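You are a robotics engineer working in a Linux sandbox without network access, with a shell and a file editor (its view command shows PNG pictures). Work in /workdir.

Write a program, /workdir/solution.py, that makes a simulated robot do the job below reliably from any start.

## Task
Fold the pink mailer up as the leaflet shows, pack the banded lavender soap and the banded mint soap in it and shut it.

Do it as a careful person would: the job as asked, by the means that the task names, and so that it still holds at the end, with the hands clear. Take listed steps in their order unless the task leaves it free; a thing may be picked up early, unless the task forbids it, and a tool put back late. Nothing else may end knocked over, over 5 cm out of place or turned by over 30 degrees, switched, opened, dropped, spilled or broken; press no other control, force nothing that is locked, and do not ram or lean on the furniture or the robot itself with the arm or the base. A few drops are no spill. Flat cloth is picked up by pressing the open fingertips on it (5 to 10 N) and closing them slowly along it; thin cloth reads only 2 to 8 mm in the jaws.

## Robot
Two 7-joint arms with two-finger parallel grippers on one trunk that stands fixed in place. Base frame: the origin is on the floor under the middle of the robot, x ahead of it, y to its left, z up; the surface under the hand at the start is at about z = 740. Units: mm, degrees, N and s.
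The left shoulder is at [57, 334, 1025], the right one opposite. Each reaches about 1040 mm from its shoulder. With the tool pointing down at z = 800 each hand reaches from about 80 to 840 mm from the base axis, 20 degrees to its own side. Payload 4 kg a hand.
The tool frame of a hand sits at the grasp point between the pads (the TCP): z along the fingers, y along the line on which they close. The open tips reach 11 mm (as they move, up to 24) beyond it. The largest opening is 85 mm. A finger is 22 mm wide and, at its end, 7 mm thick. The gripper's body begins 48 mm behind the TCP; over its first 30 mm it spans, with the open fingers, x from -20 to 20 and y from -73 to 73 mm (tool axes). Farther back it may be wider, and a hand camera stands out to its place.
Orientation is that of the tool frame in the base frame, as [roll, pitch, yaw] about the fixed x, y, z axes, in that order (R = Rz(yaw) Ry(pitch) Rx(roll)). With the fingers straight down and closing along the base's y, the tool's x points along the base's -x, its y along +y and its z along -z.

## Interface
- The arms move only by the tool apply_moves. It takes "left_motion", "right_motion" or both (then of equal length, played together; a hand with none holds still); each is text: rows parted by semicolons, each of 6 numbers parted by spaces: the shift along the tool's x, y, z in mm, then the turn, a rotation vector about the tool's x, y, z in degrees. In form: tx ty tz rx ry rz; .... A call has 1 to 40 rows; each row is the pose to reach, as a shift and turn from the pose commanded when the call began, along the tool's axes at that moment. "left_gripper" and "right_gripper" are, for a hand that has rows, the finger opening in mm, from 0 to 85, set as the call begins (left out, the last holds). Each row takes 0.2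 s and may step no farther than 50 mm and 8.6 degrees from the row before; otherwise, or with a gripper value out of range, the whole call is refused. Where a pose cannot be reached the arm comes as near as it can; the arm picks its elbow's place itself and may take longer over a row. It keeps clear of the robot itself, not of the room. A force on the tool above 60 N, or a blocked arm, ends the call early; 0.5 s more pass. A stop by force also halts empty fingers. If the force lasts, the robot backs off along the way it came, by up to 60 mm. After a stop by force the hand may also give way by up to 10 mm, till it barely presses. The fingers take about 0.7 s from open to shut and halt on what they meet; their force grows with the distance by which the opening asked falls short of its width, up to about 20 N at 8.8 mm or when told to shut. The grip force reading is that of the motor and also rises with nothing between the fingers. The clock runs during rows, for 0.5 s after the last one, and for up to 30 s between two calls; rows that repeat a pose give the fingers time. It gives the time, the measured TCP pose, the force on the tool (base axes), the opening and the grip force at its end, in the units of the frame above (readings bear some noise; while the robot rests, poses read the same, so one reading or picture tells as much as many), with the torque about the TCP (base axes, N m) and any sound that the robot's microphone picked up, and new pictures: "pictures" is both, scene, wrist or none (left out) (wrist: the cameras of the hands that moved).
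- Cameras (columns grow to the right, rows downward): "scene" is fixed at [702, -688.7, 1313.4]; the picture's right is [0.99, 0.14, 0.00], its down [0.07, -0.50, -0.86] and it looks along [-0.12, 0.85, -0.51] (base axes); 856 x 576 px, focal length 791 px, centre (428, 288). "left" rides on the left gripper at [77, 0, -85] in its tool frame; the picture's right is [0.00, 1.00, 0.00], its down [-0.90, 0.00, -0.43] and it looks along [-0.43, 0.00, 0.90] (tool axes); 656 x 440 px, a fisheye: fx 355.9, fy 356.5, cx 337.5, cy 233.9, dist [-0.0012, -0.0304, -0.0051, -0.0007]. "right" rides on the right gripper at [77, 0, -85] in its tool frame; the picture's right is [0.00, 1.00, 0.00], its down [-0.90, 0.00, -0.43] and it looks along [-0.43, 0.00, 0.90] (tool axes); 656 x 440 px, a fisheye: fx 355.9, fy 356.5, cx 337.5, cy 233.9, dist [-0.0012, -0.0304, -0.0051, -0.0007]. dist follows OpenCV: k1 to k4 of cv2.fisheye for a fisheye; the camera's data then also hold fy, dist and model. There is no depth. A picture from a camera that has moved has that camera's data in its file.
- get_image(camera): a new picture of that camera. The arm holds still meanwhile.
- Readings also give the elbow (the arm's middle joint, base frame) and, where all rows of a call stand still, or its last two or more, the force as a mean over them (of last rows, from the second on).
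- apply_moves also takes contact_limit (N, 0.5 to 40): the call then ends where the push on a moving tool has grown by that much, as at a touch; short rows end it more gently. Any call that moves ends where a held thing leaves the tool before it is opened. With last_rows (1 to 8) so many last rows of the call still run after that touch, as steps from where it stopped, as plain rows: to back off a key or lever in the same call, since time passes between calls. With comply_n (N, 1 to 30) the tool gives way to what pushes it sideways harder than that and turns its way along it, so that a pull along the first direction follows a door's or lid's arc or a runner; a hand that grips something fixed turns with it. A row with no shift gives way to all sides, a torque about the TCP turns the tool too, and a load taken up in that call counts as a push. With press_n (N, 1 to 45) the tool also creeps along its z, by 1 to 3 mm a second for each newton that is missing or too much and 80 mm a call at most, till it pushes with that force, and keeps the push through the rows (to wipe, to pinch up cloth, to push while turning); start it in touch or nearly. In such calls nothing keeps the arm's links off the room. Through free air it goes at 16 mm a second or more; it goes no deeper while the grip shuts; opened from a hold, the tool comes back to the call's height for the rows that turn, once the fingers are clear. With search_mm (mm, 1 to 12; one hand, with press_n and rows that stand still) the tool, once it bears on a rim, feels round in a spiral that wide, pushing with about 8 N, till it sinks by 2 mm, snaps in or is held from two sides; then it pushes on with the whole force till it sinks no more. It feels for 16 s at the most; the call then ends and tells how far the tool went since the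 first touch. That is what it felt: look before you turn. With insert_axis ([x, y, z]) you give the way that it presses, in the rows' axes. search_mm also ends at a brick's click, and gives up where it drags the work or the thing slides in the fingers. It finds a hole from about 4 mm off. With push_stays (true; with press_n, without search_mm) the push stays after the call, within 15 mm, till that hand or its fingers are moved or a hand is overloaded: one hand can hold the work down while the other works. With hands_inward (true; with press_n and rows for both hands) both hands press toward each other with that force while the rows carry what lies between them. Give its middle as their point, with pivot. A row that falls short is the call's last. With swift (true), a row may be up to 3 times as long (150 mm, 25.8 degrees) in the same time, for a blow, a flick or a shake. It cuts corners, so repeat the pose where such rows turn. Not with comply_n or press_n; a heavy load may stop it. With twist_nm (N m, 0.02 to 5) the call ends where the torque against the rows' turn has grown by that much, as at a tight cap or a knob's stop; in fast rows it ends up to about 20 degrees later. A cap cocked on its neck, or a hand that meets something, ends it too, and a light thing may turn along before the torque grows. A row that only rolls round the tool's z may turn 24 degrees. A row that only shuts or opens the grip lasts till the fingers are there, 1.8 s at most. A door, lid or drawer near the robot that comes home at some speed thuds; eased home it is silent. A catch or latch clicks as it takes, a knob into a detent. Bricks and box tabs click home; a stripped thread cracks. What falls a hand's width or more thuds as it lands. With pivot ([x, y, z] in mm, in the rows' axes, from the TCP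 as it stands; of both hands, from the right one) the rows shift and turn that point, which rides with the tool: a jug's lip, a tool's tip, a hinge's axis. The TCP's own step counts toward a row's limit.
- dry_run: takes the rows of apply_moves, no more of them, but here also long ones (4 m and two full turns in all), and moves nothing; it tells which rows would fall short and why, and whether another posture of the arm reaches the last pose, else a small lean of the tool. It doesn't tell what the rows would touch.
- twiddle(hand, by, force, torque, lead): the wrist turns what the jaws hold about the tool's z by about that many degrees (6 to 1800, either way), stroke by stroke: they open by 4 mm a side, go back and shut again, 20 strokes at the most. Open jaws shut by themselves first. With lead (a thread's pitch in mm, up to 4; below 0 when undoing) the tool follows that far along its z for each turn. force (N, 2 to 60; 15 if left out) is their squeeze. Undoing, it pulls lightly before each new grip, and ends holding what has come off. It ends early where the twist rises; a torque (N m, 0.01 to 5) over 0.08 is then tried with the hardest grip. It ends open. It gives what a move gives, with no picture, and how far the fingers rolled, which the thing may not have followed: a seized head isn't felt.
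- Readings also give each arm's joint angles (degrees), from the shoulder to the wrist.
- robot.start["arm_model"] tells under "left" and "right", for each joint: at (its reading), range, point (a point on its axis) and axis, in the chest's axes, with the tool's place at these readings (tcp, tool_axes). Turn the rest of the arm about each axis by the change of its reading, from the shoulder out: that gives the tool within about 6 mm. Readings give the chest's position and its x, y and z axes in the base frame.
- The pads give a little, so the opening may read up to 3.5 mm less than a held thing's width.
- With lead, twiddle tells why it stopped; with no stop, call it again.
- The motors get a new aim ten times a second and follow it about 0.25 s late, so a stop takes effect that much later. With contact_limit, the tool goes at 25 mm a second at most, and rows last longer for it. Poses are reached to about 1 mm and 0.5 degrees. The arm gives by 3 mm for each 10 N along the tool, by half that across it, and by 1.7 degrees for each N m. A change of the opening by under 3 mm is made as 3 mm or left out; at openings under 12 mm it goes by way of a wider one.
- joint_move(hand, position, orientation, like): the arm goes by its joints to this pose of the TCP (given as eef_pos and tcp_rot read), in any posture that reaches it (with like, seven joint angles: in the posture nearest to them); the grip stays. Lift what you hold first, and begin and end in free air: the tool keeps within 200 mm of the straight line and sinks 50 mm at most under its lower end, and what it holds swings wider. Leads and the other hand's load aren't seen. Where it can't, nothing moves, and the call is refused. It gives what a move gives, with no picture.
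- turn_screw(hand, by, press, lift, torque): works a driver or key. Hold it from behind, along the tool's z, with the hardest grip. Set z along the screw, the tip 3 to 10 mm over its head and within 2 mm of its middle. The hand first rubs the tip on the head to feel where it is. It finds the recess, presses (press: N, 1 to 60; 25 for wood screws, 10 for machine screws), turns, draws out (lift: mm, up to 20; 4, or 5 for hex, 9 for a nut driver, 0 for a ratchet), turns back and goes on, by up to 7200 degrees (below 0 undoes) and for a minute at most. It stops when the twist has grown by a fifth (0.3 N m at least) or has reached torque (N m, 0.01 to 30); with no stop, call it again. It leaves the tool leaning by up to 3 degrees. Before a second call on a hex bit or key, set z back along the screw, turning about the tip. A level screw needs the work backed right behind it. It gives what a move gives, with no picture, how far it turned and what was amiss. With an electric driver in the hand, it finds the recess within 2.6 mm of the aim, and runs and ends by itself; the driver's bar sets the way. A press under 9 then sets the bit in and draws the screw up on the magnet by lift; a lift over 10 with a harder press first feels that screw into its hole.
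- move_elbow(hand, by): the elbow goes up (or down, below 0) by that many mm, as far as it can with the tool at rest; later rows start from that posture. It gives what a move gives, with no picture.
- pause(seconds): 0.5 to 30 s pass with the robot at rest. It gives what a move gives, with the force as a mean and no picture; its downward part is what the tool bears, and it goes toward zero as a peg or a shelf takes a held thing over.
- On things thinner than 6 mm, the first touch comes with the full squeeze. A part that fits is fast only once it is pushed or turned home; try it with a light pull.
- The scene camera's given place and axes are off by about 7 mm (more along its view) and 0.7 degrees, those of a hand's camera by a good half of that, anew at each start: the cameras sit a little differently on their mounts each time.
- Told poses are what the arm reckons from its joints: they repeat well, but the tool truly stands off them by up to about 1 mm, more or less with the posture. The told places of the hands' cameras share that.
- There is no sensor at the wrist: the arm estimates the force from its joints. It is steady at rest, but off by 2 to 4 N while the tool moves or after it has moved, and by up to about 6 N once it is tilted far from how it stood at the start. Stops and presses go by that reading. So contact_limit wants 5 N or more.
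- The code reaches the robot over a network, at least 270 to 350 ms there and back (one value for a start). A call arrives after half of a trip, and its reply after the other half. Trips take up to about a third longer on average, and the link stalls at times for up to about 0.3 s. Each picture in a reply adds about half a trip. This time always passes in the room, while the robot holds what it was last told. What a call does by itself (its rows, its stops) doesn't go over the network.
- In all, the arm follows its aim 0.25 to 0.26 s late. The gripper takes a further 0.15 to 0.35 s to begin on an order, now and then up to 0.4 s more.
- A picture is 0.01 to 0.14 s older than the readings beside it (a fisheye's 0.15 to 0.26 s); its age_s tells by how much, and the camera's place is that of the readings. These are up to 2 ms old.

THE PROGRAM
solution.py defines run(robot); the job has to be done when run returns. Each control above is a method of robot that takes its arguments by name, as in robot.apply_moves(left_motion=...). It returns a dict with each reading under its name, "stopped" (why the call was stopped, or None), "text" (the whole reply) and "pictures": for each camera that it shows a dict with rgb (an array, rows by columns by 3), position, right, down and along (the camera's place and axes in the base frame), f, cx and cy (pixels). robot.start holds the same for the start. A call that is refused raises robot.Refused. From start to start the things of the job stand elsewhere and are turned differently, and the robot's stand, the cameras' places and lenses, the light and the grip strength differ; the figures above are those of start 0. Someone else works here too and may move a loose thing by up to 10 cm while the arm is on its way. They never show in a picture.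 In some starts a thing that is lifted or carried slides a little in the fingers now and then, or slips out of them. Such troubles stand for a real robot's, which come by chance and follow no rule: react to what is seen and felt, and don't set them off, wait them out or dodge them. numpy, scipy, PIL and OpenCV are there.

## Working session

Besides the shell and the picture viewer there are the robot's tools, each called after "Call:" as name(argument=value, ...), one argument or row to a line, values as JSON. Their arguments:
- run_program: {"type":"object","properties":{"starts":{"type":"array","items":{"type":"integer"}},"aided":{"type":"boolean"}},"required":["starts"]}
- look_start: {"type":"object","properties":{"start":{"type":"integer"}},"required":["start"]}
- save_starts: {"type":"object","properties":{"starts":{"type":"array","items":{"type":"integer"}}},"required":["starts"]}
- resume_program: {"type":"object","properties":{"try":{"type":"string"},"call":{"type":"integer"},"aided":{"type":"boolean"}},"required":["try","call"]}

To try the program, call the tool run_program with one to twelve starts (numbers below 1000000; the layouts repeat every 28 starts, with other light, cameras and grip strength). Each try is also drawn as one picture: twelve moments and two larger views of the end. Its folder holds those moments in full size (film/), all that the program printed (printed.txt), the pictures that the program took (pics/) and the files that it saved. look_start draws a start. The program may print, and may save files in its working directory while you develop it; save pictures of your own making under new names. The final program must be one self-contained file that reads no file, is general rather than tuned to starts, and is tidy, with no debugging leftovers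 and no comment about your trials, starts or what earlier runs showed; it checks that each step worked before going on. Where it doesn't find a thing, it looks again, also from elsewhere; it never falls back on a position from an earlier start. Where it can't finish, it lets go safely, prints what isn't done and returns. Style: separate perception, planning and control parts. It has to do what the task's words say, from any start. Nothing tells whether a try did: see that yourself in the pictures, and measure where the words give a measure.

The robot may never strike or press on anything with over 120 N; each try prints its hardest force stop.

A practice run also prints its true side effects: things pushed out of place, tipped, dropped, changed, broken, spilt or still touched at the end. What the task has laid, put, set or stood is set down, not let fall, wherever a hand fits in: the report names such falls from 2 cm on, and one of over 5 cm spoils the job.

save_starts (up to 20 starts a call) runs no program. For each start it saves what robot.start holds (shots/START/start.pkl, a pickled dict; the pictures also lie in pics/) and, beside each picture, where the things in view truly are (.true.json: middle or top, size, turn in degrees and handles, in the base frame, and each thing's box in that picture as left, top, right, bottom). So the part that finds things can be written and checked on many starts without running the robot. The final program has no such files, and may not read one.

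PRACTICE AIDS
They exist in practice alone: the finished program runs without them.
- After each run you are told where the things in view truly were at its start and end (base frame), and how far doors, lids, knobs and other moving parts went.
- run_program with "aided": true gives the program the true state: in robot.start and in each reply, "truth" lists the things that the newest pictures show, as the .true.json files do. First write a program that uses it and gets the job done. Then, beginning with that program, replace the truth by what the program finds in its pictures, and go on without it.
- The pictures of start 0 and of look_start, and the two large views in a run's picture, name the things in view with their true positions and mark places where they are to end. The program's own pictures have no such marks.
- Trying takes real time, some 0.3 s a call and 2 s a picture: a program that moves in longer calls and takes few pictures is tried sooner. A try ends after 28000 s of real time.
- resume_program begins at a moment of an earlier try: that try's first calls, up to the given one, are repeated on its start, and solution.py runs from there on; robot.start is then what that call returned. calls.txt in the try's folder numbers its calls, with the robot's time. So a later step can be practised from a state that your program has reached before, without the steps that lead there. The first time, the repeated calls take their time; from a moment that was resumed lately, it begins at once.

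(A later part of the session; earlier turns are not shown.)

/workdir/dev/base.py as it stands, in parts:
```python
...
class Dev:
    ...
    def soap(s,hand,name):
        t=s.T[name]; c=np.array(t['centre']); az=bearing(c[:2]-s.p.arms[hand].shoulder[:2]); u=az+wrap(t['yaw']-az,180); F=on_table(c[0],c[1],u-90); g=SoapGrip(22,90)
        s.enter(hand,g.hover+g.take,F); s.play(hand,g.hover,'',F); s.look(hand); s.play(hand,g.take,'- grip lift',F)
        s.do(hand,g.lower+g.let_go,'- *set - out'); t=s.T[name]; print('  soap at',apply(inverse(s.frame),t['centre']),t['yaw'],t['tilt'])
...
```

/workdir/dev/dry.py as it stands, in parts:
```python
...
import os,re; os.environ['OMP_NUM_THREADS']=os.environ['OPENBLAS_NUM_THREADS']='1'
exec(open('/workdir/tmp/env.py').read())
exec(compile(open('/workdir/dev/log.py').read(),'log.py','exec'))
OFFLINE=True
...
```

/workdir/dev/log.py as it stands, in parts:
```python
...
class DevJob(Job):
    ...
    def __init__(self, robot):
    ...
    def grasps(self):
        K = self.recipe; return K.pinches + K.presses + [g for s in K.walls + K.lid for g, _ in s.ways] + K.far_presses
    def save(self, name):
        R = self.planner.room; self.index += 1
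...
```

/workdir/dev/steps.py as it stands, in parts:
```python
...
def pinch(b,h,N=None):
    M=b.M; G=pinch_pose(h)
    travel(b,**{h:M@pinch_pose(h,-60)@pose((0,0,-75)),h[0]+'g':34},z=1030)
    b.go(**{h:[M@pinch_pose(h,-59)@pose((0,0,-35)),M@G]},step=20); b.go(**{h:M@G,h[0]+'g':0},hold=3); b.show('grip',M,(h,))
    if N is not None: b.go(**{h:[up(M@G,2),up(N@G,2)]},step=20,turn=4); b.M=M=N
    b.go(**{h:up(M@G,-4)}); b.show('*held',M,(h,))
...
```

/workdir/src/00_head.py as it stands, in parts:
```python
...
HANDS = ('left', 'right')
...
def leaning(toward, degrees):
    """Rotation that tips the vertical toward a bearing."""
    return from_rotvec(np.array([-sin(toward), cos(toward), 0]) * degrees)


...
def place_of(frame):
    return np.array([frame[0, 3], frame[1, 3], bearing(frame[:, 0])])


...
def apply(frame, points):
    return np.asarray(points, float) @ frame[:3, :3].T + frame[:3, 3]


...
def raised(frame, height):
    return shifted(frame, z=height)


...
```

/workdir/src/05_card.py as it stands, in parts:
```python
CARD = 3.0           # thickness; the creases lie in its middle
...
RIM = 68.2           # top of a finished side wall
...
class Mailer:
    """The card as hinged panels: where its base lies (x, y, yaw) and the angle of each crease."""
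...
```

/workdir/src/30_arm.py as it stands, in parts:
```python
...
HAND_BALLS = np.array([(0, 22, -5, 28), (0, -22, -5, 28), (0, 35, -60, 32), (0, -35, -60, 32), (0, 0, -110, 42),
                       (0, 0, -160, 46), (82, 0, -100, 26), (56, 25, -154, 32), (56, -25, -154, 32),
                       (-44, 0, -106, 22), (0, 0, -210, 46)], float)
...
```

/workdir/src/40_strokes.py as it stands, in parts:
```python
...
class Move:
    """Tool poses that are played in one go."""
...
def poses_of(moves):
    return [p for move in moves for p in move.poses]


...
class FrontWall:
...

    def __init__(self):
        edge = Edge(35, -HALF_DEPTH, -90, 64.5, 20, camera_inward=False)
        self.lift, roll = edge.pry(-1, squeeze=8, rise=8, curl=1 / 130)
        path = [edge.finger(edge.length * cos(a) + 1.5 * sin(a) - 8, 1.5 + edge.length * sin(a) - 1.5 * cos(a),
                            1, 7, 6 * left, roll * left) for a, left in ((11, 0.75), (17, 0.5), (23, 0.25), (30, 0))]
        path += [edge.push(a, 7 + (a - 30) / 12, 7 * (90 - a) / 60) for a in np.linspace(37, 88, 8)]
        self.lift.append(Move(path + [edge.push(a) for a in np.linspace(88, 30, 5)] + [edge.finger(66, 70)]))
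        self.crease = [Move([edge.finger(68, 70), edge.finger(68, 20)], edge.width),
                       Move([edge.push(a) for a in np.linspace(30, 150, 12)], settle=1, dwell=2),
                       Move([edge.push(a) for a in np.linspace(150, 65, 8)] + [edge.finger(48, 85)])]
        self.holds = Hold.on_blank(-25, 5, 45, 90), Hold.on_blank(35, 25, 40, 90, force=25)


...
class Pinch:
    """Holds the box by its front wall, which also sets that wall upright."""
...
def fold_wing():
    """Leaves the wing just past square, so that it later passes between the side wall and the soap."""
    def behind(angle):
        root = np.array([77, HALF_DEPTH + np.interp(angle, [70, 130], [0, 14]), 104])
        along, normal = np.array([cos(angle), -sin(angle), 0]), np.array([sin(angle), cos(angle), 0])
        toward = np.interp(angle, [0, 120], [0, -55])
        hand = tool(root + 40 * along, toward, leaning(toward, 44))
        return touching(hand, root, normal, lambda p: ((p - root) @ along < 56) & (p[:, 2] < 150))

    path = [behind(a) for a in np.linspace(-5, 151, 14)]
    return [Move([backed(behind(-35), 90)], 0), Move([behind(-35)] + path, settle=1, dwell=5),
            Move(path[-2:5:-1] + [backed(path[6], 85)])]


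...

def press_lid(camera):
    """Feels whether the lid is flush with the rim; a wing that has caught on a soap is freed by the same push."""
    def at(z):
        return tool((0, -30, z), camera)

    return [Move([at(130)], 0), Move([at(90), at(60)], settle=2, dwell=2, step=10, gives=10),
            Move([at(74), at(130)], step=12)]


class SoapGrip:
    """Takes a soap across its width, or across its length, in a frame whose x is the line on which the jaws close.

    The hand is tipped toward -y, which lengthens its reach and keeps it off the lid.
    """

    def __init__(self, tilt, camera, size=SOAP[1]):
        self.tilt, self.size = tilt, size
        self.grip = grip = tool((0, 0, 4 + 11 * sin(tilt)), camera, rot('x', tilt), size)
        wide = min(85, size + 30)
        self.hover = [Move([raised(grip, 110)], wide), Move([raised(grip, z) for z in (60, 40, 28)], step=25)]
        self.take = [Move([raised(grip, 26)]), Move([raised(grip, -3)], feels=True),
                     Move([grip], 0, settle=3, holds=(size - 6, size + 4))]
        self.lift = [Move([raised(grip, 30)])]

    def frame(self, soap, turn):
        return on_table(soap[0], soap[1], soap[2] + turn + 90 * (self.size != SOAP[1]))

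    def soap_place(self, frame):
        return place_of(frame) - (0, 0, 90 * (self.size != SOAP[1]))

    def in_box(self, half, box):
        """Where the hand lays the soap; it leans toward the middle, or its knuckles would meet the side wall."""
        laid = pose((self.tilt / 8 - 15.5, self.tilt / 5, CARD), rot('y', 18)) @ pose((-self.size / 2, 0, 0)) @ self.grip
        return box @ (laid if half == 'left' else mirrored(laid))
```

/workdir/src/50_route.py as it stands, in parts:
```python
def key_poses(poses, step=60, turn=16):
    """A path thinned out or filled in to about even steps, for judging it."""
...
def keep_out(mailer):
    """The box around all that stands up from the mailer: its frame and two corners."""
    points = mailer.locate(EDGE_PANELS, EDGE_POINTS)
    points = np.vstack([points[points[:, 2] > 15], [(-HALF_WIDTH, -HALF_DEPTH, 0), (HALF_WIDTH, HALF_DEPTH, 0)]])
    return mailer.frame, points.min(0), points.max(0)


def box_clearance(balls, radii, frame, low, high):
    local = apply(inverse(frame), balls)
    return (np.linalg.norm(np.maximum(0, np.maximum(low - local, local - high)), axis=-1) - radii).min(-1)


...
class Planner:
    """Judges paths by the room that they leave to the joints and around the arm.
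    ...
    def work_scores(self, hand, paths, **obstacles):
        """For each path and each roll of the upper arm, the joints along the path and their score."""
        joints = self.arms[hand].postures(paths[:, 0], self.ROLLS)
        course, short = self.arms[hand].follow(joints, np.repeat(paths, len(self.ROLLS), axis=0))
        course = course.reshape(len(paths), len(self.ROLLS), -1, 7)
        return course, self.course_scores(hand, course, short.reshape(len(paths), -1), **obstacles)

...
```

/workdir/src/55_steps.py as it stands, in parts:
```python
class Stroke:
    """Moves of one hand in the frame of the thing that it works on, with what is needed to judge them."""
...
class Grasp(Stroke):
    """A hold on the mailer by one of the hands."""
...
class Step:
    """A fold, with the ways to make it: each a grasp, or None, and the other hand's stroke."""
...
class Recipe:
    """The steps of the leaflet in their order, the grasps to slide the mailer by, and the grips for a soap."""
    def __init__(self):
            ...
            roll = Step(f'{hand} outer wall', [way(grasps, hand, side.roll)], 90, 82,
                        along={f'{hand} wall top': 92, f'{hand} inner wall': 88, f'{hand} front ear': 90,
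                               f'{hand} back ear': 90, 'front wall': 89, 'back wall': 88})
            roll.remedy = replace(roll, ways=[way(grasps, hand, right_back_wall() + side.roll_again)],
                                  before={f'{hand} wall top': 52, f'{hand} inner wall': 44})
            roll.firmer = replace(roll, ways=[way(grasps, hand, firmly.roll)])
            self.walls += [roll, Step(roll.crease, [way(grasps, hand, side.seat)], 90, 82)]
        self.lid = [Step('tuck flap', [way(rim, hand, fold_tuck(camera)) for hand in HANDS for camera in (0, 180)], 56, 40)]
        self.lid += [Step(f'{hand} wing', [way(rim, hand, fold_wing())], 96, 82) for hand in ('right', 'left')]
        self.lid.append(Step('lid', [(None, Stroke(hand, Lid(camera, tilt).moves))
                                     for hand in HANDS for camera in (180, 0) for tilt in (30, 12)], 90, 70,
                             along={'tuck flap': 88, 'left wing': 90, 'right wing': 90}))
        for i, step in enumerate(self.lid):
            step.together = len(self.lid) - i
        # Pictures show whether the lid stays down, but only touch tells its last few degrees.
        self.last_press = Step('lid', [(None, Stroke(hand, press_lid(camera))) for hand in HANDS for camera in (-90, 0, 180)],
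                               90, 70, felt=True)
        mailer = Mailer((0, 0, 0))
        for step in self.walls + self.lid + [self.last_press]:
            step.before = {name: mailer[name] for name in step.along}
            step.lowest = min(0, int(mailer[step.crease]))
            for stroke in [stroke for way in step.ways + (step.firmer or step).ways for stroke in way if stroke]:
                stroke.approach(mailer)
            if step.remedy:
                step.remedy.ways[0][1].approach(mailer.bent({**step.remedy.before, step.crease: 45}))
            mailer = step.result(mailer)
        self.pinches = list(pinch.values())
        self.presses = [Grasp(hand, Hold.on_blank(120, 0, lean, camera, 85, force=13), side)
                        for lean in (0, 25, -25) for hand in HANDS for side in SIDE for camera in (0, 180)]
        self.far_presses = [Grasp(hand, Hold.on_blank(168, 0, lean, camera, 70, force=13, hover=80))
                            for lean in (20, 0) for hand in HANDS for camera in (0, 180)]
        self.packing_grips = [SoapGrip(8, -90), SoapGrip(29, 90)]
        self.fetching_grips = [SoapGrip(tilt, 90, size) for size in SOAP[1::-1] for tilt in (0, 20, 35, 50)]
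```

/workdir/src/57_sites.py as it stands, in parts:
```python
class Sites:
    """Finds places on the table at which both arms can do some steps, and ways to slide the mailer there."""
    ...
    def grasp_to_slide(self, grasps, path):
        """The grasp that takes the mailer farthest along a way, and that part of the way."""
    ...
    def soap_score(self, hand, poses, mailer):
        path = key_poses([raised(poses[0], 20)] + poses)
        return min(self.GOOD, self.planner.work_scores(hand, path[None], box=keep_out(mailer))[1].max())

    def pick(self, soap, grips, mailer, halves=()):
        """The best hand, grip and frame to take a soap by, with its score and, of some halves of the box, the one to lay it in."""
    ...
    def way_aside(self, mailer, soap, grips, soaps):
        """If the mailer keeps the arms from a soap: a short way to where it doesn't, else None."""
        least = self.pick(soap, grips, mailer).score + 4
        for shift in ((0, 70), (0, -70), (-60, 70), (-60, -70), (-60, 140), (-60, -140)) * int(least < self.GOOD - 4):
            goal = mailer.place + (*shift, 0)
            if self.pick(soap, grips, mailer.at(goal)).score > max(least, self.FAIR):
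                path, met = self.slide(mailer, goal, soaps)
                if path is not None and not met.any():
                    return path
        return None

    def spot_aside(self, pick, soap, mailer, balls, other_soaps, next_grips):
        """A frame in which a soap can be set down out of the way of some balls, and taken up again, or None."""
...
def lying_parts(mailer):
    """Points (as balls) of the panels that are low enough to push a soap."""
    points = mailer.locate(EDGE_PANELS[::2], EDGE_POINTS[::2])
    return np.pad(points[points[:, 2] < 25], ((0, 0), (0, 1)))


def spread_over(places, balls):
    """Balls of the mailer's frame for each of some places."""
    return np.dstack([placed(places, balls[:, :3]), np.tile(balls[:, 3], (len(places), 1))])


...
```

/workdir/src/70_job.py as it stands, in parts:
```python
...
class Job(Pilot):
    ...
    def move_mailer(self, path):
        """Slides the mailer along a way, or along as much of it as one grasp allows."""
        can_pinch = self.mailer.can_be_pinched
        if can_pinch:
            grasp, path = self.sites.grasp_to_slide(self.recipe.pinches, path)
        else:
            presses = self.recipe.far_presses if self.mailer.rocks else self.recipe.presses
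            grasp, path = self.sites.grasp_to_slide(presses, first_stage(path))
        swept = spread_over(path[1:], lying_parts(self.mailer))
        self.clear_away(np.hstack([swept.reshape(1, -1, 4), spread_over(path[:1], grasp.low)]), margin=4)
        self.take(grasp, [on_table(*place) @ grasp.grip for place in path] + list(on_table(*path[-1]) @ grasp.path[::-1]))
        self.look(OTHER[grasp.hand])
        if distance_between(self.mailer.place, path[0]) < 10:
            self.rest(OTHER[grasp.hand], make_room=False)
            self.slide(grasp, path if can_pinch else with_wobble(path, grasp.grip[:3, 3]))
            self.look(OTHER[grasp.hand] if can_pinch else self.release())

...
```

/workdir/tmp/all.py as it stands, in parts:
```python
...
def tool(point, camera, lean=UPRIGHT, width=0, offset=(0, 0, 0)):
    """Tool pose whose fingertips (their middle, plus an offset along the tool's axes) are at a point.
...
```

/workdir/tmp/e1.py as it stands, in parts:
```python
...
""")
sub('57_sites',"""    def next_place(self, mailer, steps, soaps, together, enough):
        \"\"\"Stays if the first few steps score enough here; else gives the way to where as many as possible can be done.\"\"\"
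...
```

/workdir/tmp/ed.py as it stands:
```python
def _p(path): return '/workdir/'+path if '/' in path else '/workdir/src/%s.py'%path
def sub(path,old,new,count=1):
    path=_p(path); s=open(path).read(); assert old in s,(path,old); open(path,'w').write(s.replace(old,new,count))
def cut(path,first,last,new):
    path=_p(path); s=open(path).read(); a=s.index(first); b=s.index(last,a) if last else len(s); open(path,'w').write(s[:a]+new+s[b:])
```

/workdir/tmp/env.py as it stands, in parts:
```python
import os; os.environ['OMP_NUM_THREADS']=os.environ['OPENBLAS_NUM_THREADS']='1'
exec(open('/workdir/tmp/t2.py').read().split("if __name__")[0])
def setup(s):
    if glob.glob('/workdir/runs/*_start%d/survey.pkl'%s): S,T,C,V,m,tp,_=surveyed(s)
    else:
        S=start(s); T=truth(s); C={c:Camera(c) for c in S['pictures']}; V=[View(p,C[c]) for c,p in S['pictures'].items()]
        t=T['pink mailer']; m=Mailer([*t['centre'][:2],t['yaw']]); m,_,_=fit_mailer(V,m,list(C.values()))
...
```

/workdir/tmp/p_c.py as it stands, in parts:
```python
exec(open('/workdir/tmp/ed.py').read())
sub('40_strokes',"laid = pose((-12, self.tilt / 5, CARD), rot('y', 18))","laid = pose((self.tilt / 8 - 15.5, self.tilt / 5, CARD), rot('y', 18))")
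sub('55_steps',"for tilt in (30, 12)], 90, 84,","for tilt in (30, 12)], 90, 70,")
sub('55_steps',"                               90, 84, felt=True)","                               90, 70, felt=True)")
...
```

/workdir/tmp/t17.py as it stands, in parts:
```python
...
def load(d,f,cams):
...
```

View /workdir/tmp/a.png

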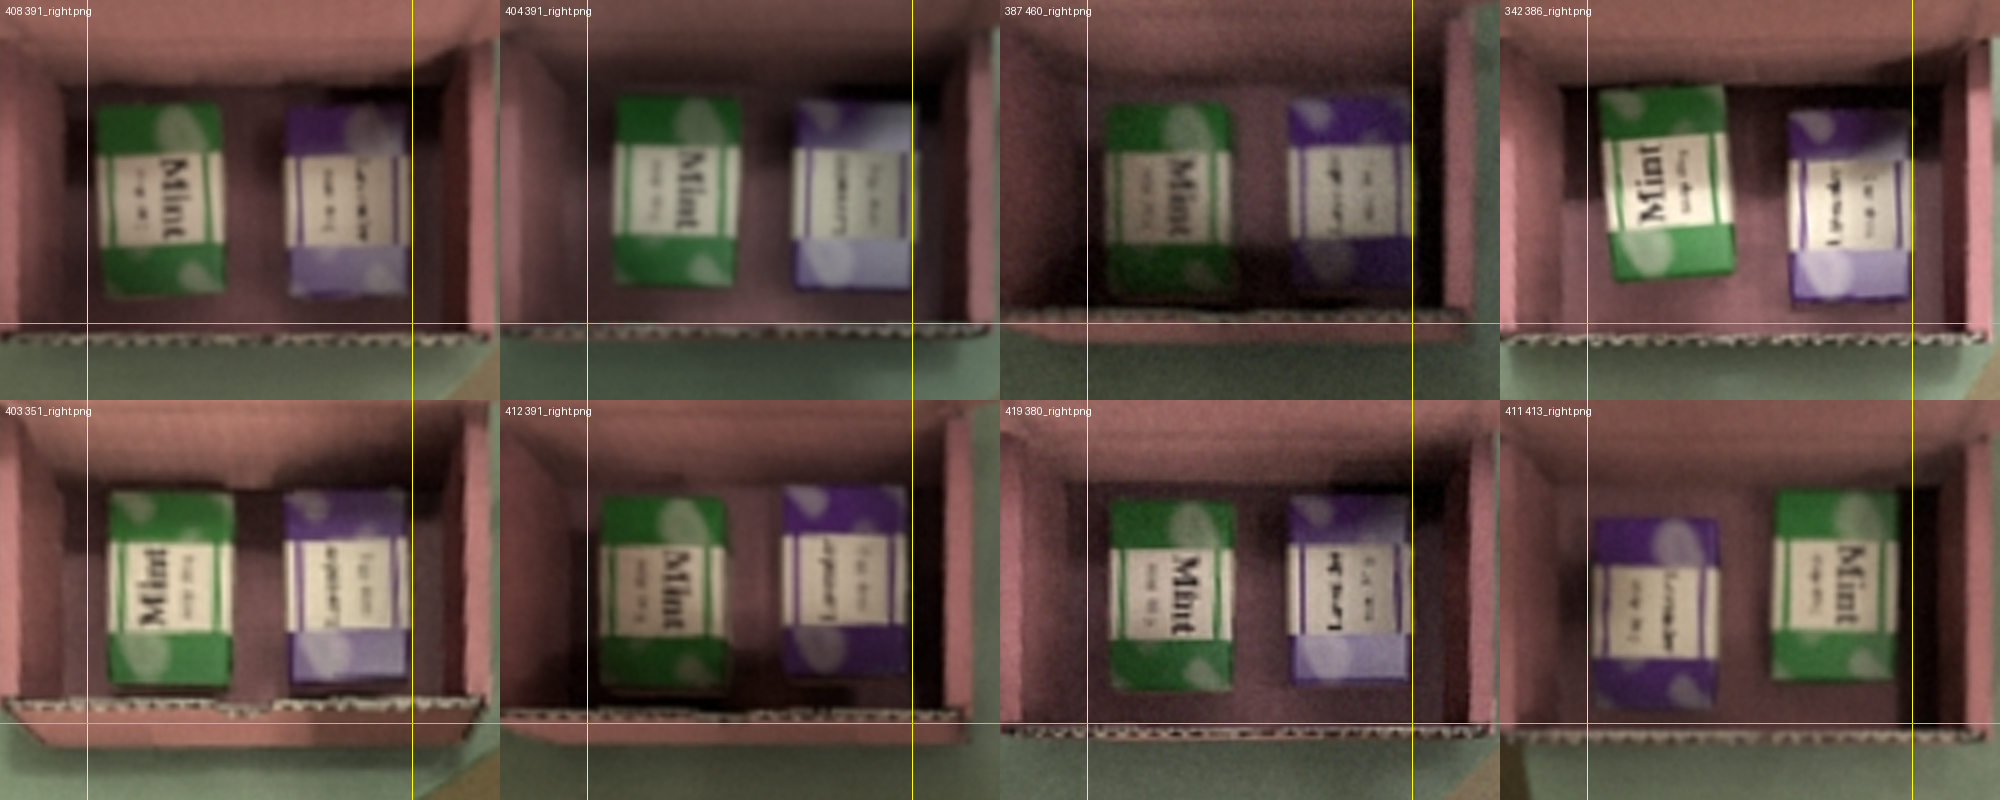

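```bash
cd /workdir && cat > tmp/p_d.py <<'E'
exec(open('/workdir/tmp/ed.py').read())
sub('40_strokes',"np.linspace(-5, 151, 14)","np.linspace(-5, 147, 14)")
sub('55_steps',"fold_wing())], 96, 82)","fold_wing())], 94, 80)")
sub('40_strokes',"""    def __init__(self):
        def at(y):
            return tool((28, y, 16), 0, leaning(0, 18), CARD)
""","""    def __init__(self, height=16):
        def at(y):
            return tool((28, y, height), 0, leaning(0, 18), CARD)
""")
sub('55_steps',"""        self.pinches = list(pinch.values())
""","""        self.pinches = list(pinch.values())
        self.pinches_above_soap = [Grasp(hand, Pinch(height=36)) for hand in HANDS]
""")
sub('70_job',"grasp, path = self.sites.grasp_to_slide(self.recipe.pinches, path)","""pinches = self.recipe.pinches_above_soap if self.packed else self.recipe.pinches
            grasp, path = self.sites.grasp_to_slide(pinches, path)""")
cut('40_strokes',"def press_lid(camera):","class SoapGrip:",'''def press_lid(camera, y=-30, depth=8):
    """Feels whether the lid is flush with the rim; the same push may free a wing that has caught on a soap."""
    def at(z):
        return tool((0, y, RIM + z), camera)

    return [Move([at(62)], 0), Move([at(22), at(-depth)], settle=2, dwell=2, step=10, gives=depth + 2),
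            Move([at(6), at(62)], step=12)]


''')
cut('55_steps',"        self.last_press = Step(","        mailer = Mailer((0, 0, 0))\n        for step in self.walls","""        self.last_press, firm_press = (
            Step('lid', [(None, Stroke(hand, press_lid(camera, *spot))) for hand in HANDS for camera in (-90, 0, 180)],
                 90, 70, felt=True) for spot in ((-30, 8), (-37, 11)))
        self.last_press.firmer = firm_press
""")
sub('57_sites',"""        path = key_poses([raised(poses[0], 20)] + poses)
        return min(self.GOOD, self.planner.work_scores(hand, path[None], box=keep_out(mailer))[1].max())
""","""        \"\"\"The hand keeps well back from the rear of the mailer, where the lid stands and may lean out unseen.\"\"\"
        path, (frame, low, high) = key_poses([raised(poses[0], 20)] + poses), keep_out(mailer)
        return min(self.GOOD, self.planner.work_scores(hand, path[None], box=(frame, low, high + (0, 28, 0)))[1].max())
""")
sub('57_sites',"""        for shift in ((0, 70), (0, -70), (-60, 70), (-60, -70), (-60, 140), (-60, -140)) * int(least < self.GOOD - 4):
""","""        shifts = (0, 70), (0, -70), (-60, 0), (-60, 70), (-60, -70), (-110, 0), (-60, 140), (-60, -140), (-110, 70), (-110, -70)
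        for shift in shifts * int(least < self.GOOD - 4):
""")
sub('dev/log.py',"+ K.far_presses\n","+ K.far_presses + K.pinches_above_soap\n")
E
python tmp/p_d.py && cat > tmp/t21.py <<'E'
exec(open('/workdir/tmp/env.py').read())
import pickle
np.set_printoptions(precision=1,suppress=True)
S,T,R,m0,soaps=setup(9); place,angles,soap=pickle.load(open('/workdir/tmp/c401.pkl','rb')); m=Mailer(place,angles)
P=Planner(S,R); Si=Sites(P); K=Recipe()
def rep(m):
    for G,h in ((K.packing_grips,('left','right')),(K.fetching_grips,())):
        p=Si.pick(soap,G,m,h); F=p.grip.frame(soap,p.turn)
        print(p.hand,p.grip.tilt,p.grip.size,p.turn,round(p.score,1),min(round(float(box_clearance(apply(F@q,HAND_BALLS[:,:3]),HAND_BALLS[:,3],*keep_out(m)))) for q in poses_of(p.grip.hover+p.grip.take)))
    return p
rep(m); w=Si.way_aside(m,soap,K.fetching_grips,[soap]); print(None if w is None else w[-1])
if w is not None:
    p=rep(m.at(w[-1])); m2=m.at(w[-1]); f=Si.spot_aside(p,soap,m2,spread_over([m2.place],lying_parts(m2))[0],[soaps[1]],K.packing_grips); print(None if f is None else place_of(f))
E
(python tmp/t21.py; python dev/dry.py 16) > tmp/o1.txt 2>&1 & python dev/dry.py 9 > tmp/o2.txt 2>&1; wait; cut -c1-600 tmp/o1.txt tmp/o2.txt
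```

```text
right 29 50.0 0 3.7 15
right 35 50.0 0 4.7 17
[444.1 176.5 -99.3]
left 8 50.0 0 13.5 60
left 0 50.0 180 14.0 54
[ 580.     0.  -167.4]
== 16 [ 621. -134.  -40.] sim 1155 cpu 31 jm [35, 252]: l [625 -128 -37]>[520 -90 -100] l [520 -90 -107]>[520 -90 -90] l [520 -88 -88]>[520 -120 -70] rtl2(j8 x2) l [520 -120 -70]>[540 -120 -80] pickm r t20 s78 sc13 pickm r t8 ok
== 9 [ 356. -109.  -92.] sim 1147 cpu 22 jm [40, 286]: pickl l t0 Pl [356 -108 -92]>[380 73 -56] r [383 27 -80]>[340 90 -80] r [339 86 -77]>[500 180 -100] rtr3(r10 x2) pickm r t8 ok
```

```bash
cd /workdir && cp -r src keep/src_090 && cat src/*.py > keep/final_090.py && cat > tmp/guard.py <<'E'
_say = DevJob.say
def _guarded(self, text):
    _say(self, text)
    if time.time() - self.t0 > 3080 and not getattr(self, 'cut', False):
        self.cut = True
        raise RuntimeError('CUT OFF by the practice wall-clock guard')
DevJob.say = _guarded
E
./mk tmp/guard.py && python -c "import solution as s; K=s.Recipe(); print(len(K.last_press.firmer.ways), K.pinches_above_soap[0].grip[:3,3])"
```

```text
6 [-35.5 -54.   59.2]
```

Call:
run_program(
  starts=[429,436],
)

```text
start 429: the program ran to its end; ended at 1224 s after 445 calls; force stops 0; side effects: mailer right side is still touched; mailer right roll is still touched; picture: runs/090_start429/film.png
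truly, at the start (base frame, mm): pink mailer middle [356.0, -108.0, 741.0], turned -92.0 degrees; banded lavender soap middle [453.0, 244.0, 749.0], turned -52.0 degrees; pink mailer inside top [360.0, -108.0, 743.0], turned -92.0 degrees; banded mint soap middle [593.0, -259.0, 749.0], turned 95.0 degrees; pink mailer right back ear middle [438.0, -220.0, 741.0], turned to 0.0 degrees (shut 90.0, open 0.0); pink mailer right lid wing middle [525.0, -214.0, 741.0], turned to 0.0 degrees (shut 90.0, open 0.0); short mould wall middle [490.0, -387.0, 761.0], turned 180.0 degrees; pink mailer right wall top middle [352.0, -265.0, 741.0], turned to 0.0 degrees (shut 90.0, open 0.0); pink mailer right outer wall middle [353.0, -229.0, 741.0], turned to -0.0 degrees (shut 90.0, open 0.0); pink mailer right inner wall middle [350.0, -300.0, 741.0], turned to 0.0 degrees (shut 90.0, open 0.0); pink mailer lid middle [528.0, -114.0, 741.0], turned to -0.0 degrees (shut 90.0, open 0.0); pink mailer back wall middle [443.0, -111.0, 741.0], turned to -0.0 degrees (shut 90.0, open 0.0); long mould wall middle [435.0, -443.0, 761.0], turned 180.0 degrees; pink mailer left inner wall middle [362.0, 84.0, 741.0], turned to 0.0 degrees (shut 90.0, open 0.0); pink mailer left wall top middle [361.0, 48.0, 741.0], turned to 0.0 degrees (shut 90.0, open 0.0); pink mailer left back ear middle [445.0, -2.0, 741.0], turned to 0.0 degrees (shut 90.0, open 0.0)
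truly, at the end (base frame, mm): pink mailer middle [502.0, 177.0, 741.0], turned -100.0 degrees; banded lavender soap middle [497.0, 137.0, 752.0], turned 171.0 degrees; pink mailer inside top [506.0, 176.0, 743.0], turned -100.0 degrees; banded mint soap middle [509.0, 212.0, 752.0], turned -9.0 degrees; pink mailer right wall top middle [487.0, 94.0, 807.0], turned to 87.5 degrees (shut 90.0, open 0.0); pink mailer right outer wall middle [486.0, 90.0, 774.0], turned to 90.4 degrees (shut 90.0, open 0.0); pink mailer right inner wall middle [488.0, 97.0, 775.0], turned to 91.8 degrees (shut 90.0, open 0.0); pink mailer right lid wing middle [521.0, 96.0, 860.0], turned to 92.1 degrees (shut 90.0, open 0.0); pink mailer front wall middle [448.0, 186.0, 774.0], turned to 89.7 degrees (shut 90.0, open 0.0); pink mailer lid middle [557.0, 167.0, 859.0], turned to -1.3 degrees (shut 90.0, open 0.0); pink mailer back wall middle [555.0, 168.0, 774.0], turned to 89.3 degrees (shut 90.0, open 0.0); pink mailer tuck flap middle [536.0, 171.0, 927.0], turned to 57.7 degrees (shut 90.0, open 0.0); pink mailer left lid wing middle [547.0, 244.0, 860.0], turned to 97.1 degrees (shut 90.0, open 0.0); pink mailer left wall top middle [516.0, 261.0, 806.0], turned to 92.9 degrees (shut 90.0, open 0.0); pink mailer left inner wall middle [516.0, 257.0, 774.0], turned to 86.4 degrees (shut 90.0, open 0.0); pink mailer left front ear middle [486.0, 266.0, 773.0], turned to 89.5 degrees (shut 90.0, open 0.0)
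truly, parts that move: pink mailer right back ear turns from 90 (shut) to 0 (open) degrees: 0 at the start, -75.9 to 148.2 on the way, 89.5 at the end; pink mailer right lid wing turns from 90 (shut) to 0 (open) degrees: 0 at the start, -6.5 to 158.2 on the way, 92.1 at the end; pink mailer right wall top turns from 90 (shut) to 0 (open) degrees: 0 at the start, -0.9 to 99.3 on the way, 87.5 at the end; pink mailer right outer wall turns from 90 (shut) to 0 (open) degrees: -0 at the start, -0 to 90.4 on the way, 90.4 at the end; pink mailer right inner wall turns from 90 (shut) to 0 (open) degrees: 0 at the start, -0.1 to 109.5 on the way, 91.8 at the end; pink mailer lid turns from 90 (shut) to 0 (open) degrees: -0 at the start, -6.6 to 9.9 on the way, -1.3 at the end; pink mailer back wall turns from 90 (shut) to 0 (open) degrees: -0 at the start, -0 to 161.7 on the way, 89.3 at the end; pink mailer left inner wall turns from 90 (shut) to 0 (open) degrees: 0 at the start, 0 to 109.1 on the way, 86.4 at the end
eft back ear: G222r L231l  S231l L242l LBE=81 
[242 674s] left front ear: S242l L253l LFE=81 
[253 708s] back wall: S253l L263l BW=89 
[263 739s] left outer wall: S263l heard:click, click L282l LOW=87 
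[282 785s] left outer wall: S282l L291l LOW=86 
[291 809s] right outer wall: G295l H[-4  1 22]>[-2  1 22]/10x1 L304r  S304r STOP[310] stopped in row 10 (right hand): the held thing left the tool; the comm heard:click, click L323r ROW=88 
[323 892s] right outer wall: STOP[324] stopped in row 2 (left hand): the held thing left the tool; the comman G326l H[-1  2 23]>[-1  2 23]/10x0 L333r  S333r L342r ROW=88 
[342 928s] packing the lavender soap: STOP[343] stopped in row 2 (left hand): the held thing left the tool; the comman pick l l t8 s50 sc14 w50 STOP[359] stopped in row 18 (left hand): the force on the tool changed by as muc L366l 
[366 987s] packing the mint soap: pick m r t8 s50 sc14 w50 L386r 
[386 1036s] tuck flap: G386l H[-4  1 20]>[-3  0 25]/11x1 L394r  S394r L409r TF=58 
[409 1100s] right wing: S409r L419r RW=92 
[419 1143s] left wing: STOP[420] stopped in row 2 (left hand): the held thing left the tool; the comman G423r H[-5 -1 15]>[-3 -1 23]/16x3 L435l  S435l L445l LW=92 
 recent call last):
  File "solution.py", line 2365, in run
    try: experiment(job) if 'experiment' in globals() else job.run()
                                                           ~~~~~~~^^
  File "solution.py", line 2031, in run
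    if not self.persist(name, task):
           ~~~~~~~~~~~~^^^^^^^^^^^^
  File "solution.py", line 2361, in persist
    return super().persist(name, task2)
           ~~~~~~~~~~~~~~~^^^^^^^^^^^^^
  File "solution.py", line 2042, in persist
    task(tried)
    ~~~~^^^^^^^
  File "solution.py", line 2359, in task2
    try: task(again)
         ~~~~^^^^^^^
  File "solution.py", line 2096, in fold
    self.look(stroke.hand, step)
    ~~~~~~~~~^^^^^^^^^^^^^^^^^^^
  File "solution.py", line 2341, in look
    finally: self.say('L%d%s' % (self.n, hand[0]) + (' %s=%.0f' % (SHORT(crease), self.mailer[crease]) if crease else '') + ' ' + self.errors())
             ~~~~~~~~^^^^^^^^^^^^^^^^^^^^^^^^^^^^^^^^^^^^^^^^^^^^^^^^^^^^^^^^^^^^^^^^^^^^^^^^^^^^^^^^^^^^^^^^^^^^^^^^^^^^^^^^^^^^^^^^^^^^^^^^^^^
  File "solution.py", line 2395, in _guarded
    raise RuntimeError('CUT OFF by the practice wall-clock guard')
RuntimeError: CUT OFF by the practice wall-clock guard

calls 445 sim 1222 real 3153 {'apply_moves': [310, 924], 'joint_move': [37, 244], 'pause': [9, 61]}

start 436: the program ran to its end; ended at 1196 s after 471 calls; force stops 0; side effects: mailer front is still touched; mailer lid is still touched; picture: runs/090_start436/film.png
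truly, at the start (base frame, mm): pink mailer middle [624.0, -133.0, 741.0], turned -39.0 degrees; banded lavender soap middle [507.0, 186.0, 749.0], turned 100.0 degrees; pink mailer inside top [626.0, -130.0, 743.0], turned -39.0 degrees; banded mint soap middle [861.0, -213.0, 749.0], turned 99.0 degrees; pink mailer left lid wing middle [655.0, 63.0, 741.0], turned to 0.0 degrees (shut 90.0, open 0.0); pink mailer left inner wall middle [475.0, -11.0, 741.0], turned to 0.0 degrees (shut 90.0, open 0.0); pink mailer left back ear middle [594.0, 2.0, 741.0], turned to 0.0 degrees (shut 90.0, open 0.0); pink mailer front wall middle [569.0, -200.0, 741.0], turned to 0.0 degrees (shut 90.0, open 0.0); pink mailer left wall top middle [502.0, -33.0, 741.0], turned to 0.0 degrees (shut 90.0, open 0.0); pink mailer left front ear middle [486.0, -130.0, 741.0], turned to -0.0 degrees (shut 90.0, open 0.0); pink mailer left outer wall middle [530.0, -56.0, 741.0], turned to -0.0 degrees (shut 90.0, open 0.0); leaflet middle [800.0, 261.0, 873.0], turned -48.0 degrees; pink mailer right front ear middle [654.0, -268.0, 741.0], turned to -0.0 degrees (shut 90.0, open 0.0); pink mailer lid middle [733.0, -1.0, 741.0], turned to -0.0 degrees (shut 90.0, open 0.0); pink mailer back wall middle [679.0, -66.0, 741.0], turned to -0.0 degrees (shut 90.0, open 0.0); pink mailer tuck flap middle [784.0, 62.0, 741.0], turned to -0.0 degrees (shut 90.0, open 0.0)
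truly, at the end (base frame, mm): pink mailer middle [549.0, -93.0, 741.0], turned -93.0 degrees; banded lavender soap middle [553.0, -133.0, 752.0], turned 179.0 degrees; pink mailer inside top [553.0, -93.0, 743.0], turned -93.0 degrees; banded mint soap middle [551.0, -50.0, 752.0], turned -178.0 degrees; pink mailer lid middle [550.0, -93.0, 805.0], turned to 90.9 degrees (shut 90.0, open 0.0); pink mailer left wall top middle [553.0, -8.0, 806.0], turned to 93.0 degrees (shut 90.0, open 0.0); pink mailer tuck flap middle [498.0, -91.0, 774.0], turned to 88.7 degrees (shut 90.0, open 0.0); pink mailer front wall middle [495.0, -91.0, 774.0], turned to 89.3 degrees (shut 90.0, open 0.0); pink mailer left lid wing middle [554.0, -18.0, 781.0], turned to 94.7 degrees (shut 90.0, open 0.0); pink mailer left inner wall middle [553.0, -12.0, 774.0], turned to 86.4 degrees (shut 90.0, open 0.0); pink mailer left outer wall middle [553.0, -5.0, 774.0], turned to 89.6 degrees (shut 90.0, open 0.0); pink mailer back wall middle [603.0, -96.0, 774.0], turned to 91.0 degrees (shut 90.0, open 0.0); pink mailer right wall top middle [546.0, -178.0, 806.0], turned to 93.3 degrees (shut 90.0, open 0.0); pink mailer right lid wing middle [547.0, -167.0, 781.0], turned to 98.0 degrees (shut 90.0, open 0.0); pink mailer right inner wall middle [546.0, -175.0, 774.0], turned to 86.1 degrees (shut 90.0, open 0.0); pink mailer right outer wall middle [545.0, -182.0, 774.0], turned to 89.6 degrees (shut 90.0, open 0.0)
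truly, parts that move: pink mailer left lid wing turns from 90 (shut) to 0 (open) degrees: 0 at the start, -1.5 to 162.1 on the way, 94.7 at the end; pink mailer left inner wall turns from 90 (shut) to 0 (open) degrees: 0 at the start, 0 to 109.4 on the way, 86.4 at the end; pink mailer left back ear turns from 90 (shut) to 0 (open) degrees: 0 at the start, -76.5 to 149.9 on the way, 90 at the end; pink mailer front wall turns from 90 (shut) to 0 (open) degrees: 0 at the start, 0 to 146.8 on the way, 89.3 at the end; pink mailer left wall top turns from 90 (shut) to 0 (open) degrees: 0 at the start, -1 to 98.9 on the way, 93 at the end; pink mailer left front ear turns from 90 (shut) to 0 (open) degrees: -0 at the start, -27.9 to 140.6 on the way, 90 at the end; pink mailer left outer wall turns from 90 (shut) to 0 (open) degrees: -0 at the start, -0 to 90.4 on the way, 89.6 at the end; pink mailer right front ear turns from 90 (shut) to 0 (open) degrees: -0 at the start, -27.9 to 146.4 on the way, 89.5 at the end
he comma heard:click, click L255l LOW=88 
[255 652s] left outer wall: S255l L264l LOW=88 
[264 674s] right outer wall: G267l H[-1  2 16]>[-1  2 22]/13x1 L277r  S277r heard:click, click L295r ROW=88 
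[295 754s] right outer wall: STOP[296] stopped in row 2 (left hand): the held thing left the tool; the comman G298l H[-1  2 17]>[-3  3 23]/13x1 L306r  S306r L315r ROW=88 
[315 793s] packing the lavender soap: pick l l t8 s50 sc14 w50 L337l 
[337 843s] packing the mint soap: pick m r t35 s78 sc14 w78 pick m r t8 s50 sc14 w50 STOP[365] stopped in row 18 (right hand): the force on the tool changed by as mu L371r 
[371 916s] tuck flap: G371l L379r  slidel [509. -86. -89.]>[540. -90. -90.] L384r  G386l H[-3  2 16]>[-3  2 23]/14x1 L395r  S395r L411r TF=62 
[411 1021s] right wing: STOP[412] stopped in row 2 (left hand): the held thing left the tool; the comman G414l H[-2  1 16]>[-2  2 24]/14x1 L422r  S422r L432r RW=93 
[432 1082s] left wing: G435r H[-4  0 26]>[-3  0 25]/12x1 L445l  S445l L456l LW=95 
[456 1161s] lid: STOP[457] stopped in row 2 (right hand): the held thing left the tool; the comma L462l  S462l STOP[468] stopped in row 5 (left hand): the held thing left the tool; the comman P
erform(stroke)
    ~~~~~~~~~~~~^^^^^^^^
  File "solution.py", line 2354, in perform
    self.say(('G' if isinstance(stroke, Grasp) else 'S') + '%d%s' % (self.n, stroke.hand[0])); super().perform(stroke, *a, **k)
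                                                                                               ~~~~~~~~~~~~~~~^^^^^^^^^^^^^^^^^
  File "solution.py", line 1906, in perform
    self.hands.play(stroke.hand, stroke.moves, frame)
    ~~~~~~~~~~~~~~~^^^^^^^^^^^^^^^^^^^^^^^^^^^^^^^^^^
  File "solution.py", line 1793, in play
    self.call('pause', seconds=move.dwell)
    ~~~~~~~~~^^^^^^^^^^^^^^^^^^^^^^^^^^^^^
  File "solution.py", line 2288, in call3
    if control == 'pause' and self.mailer['left wing'] > 60: self.say('P' + ''.join('%s%.0f/%.0fN' % (h[0], hands.give(h)[2], hands.force(h)[2]) for h in HANDS if hands.give(h)[2] > 1))
                                                             ~~~~~~~~^^^^^^^^^^^^^^^^^^^^^^^^^^^^^^^^^^^^^^^^^^^^^^^^^^^^^^^^^^^^^^^^^^^^^^^^^^^^^^^^^^^^^^^^^^^^^^^^^^^^^^^^^^^^^^^^^^^^
  File "solution.py", line 2395, in _guarded
    raise RuntimeError('CUT OFF by the practice wall-clock guard')
RuntimeError: CUT OFF by the practice wall-clock guard

calls 471 sim 1196 real 3096 {'apply_moves': [333, 893], 'joint_move': [37, 240], 'pause': [10, 72]}
```

```bash
cd /workdir && cat src/*.py > solution.py && cmp solution.py keep/final_090.py && python -c "import solution as s; s.Recipe(); print('imports ok', s.run)" && echo "leftovers: $(grep -cE 'DevJob|pickle|guard|truth|open\(' solution.py)"
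```

```text
imports ok <function run at 0x7f405e0394e0>
leftovers: 0
```

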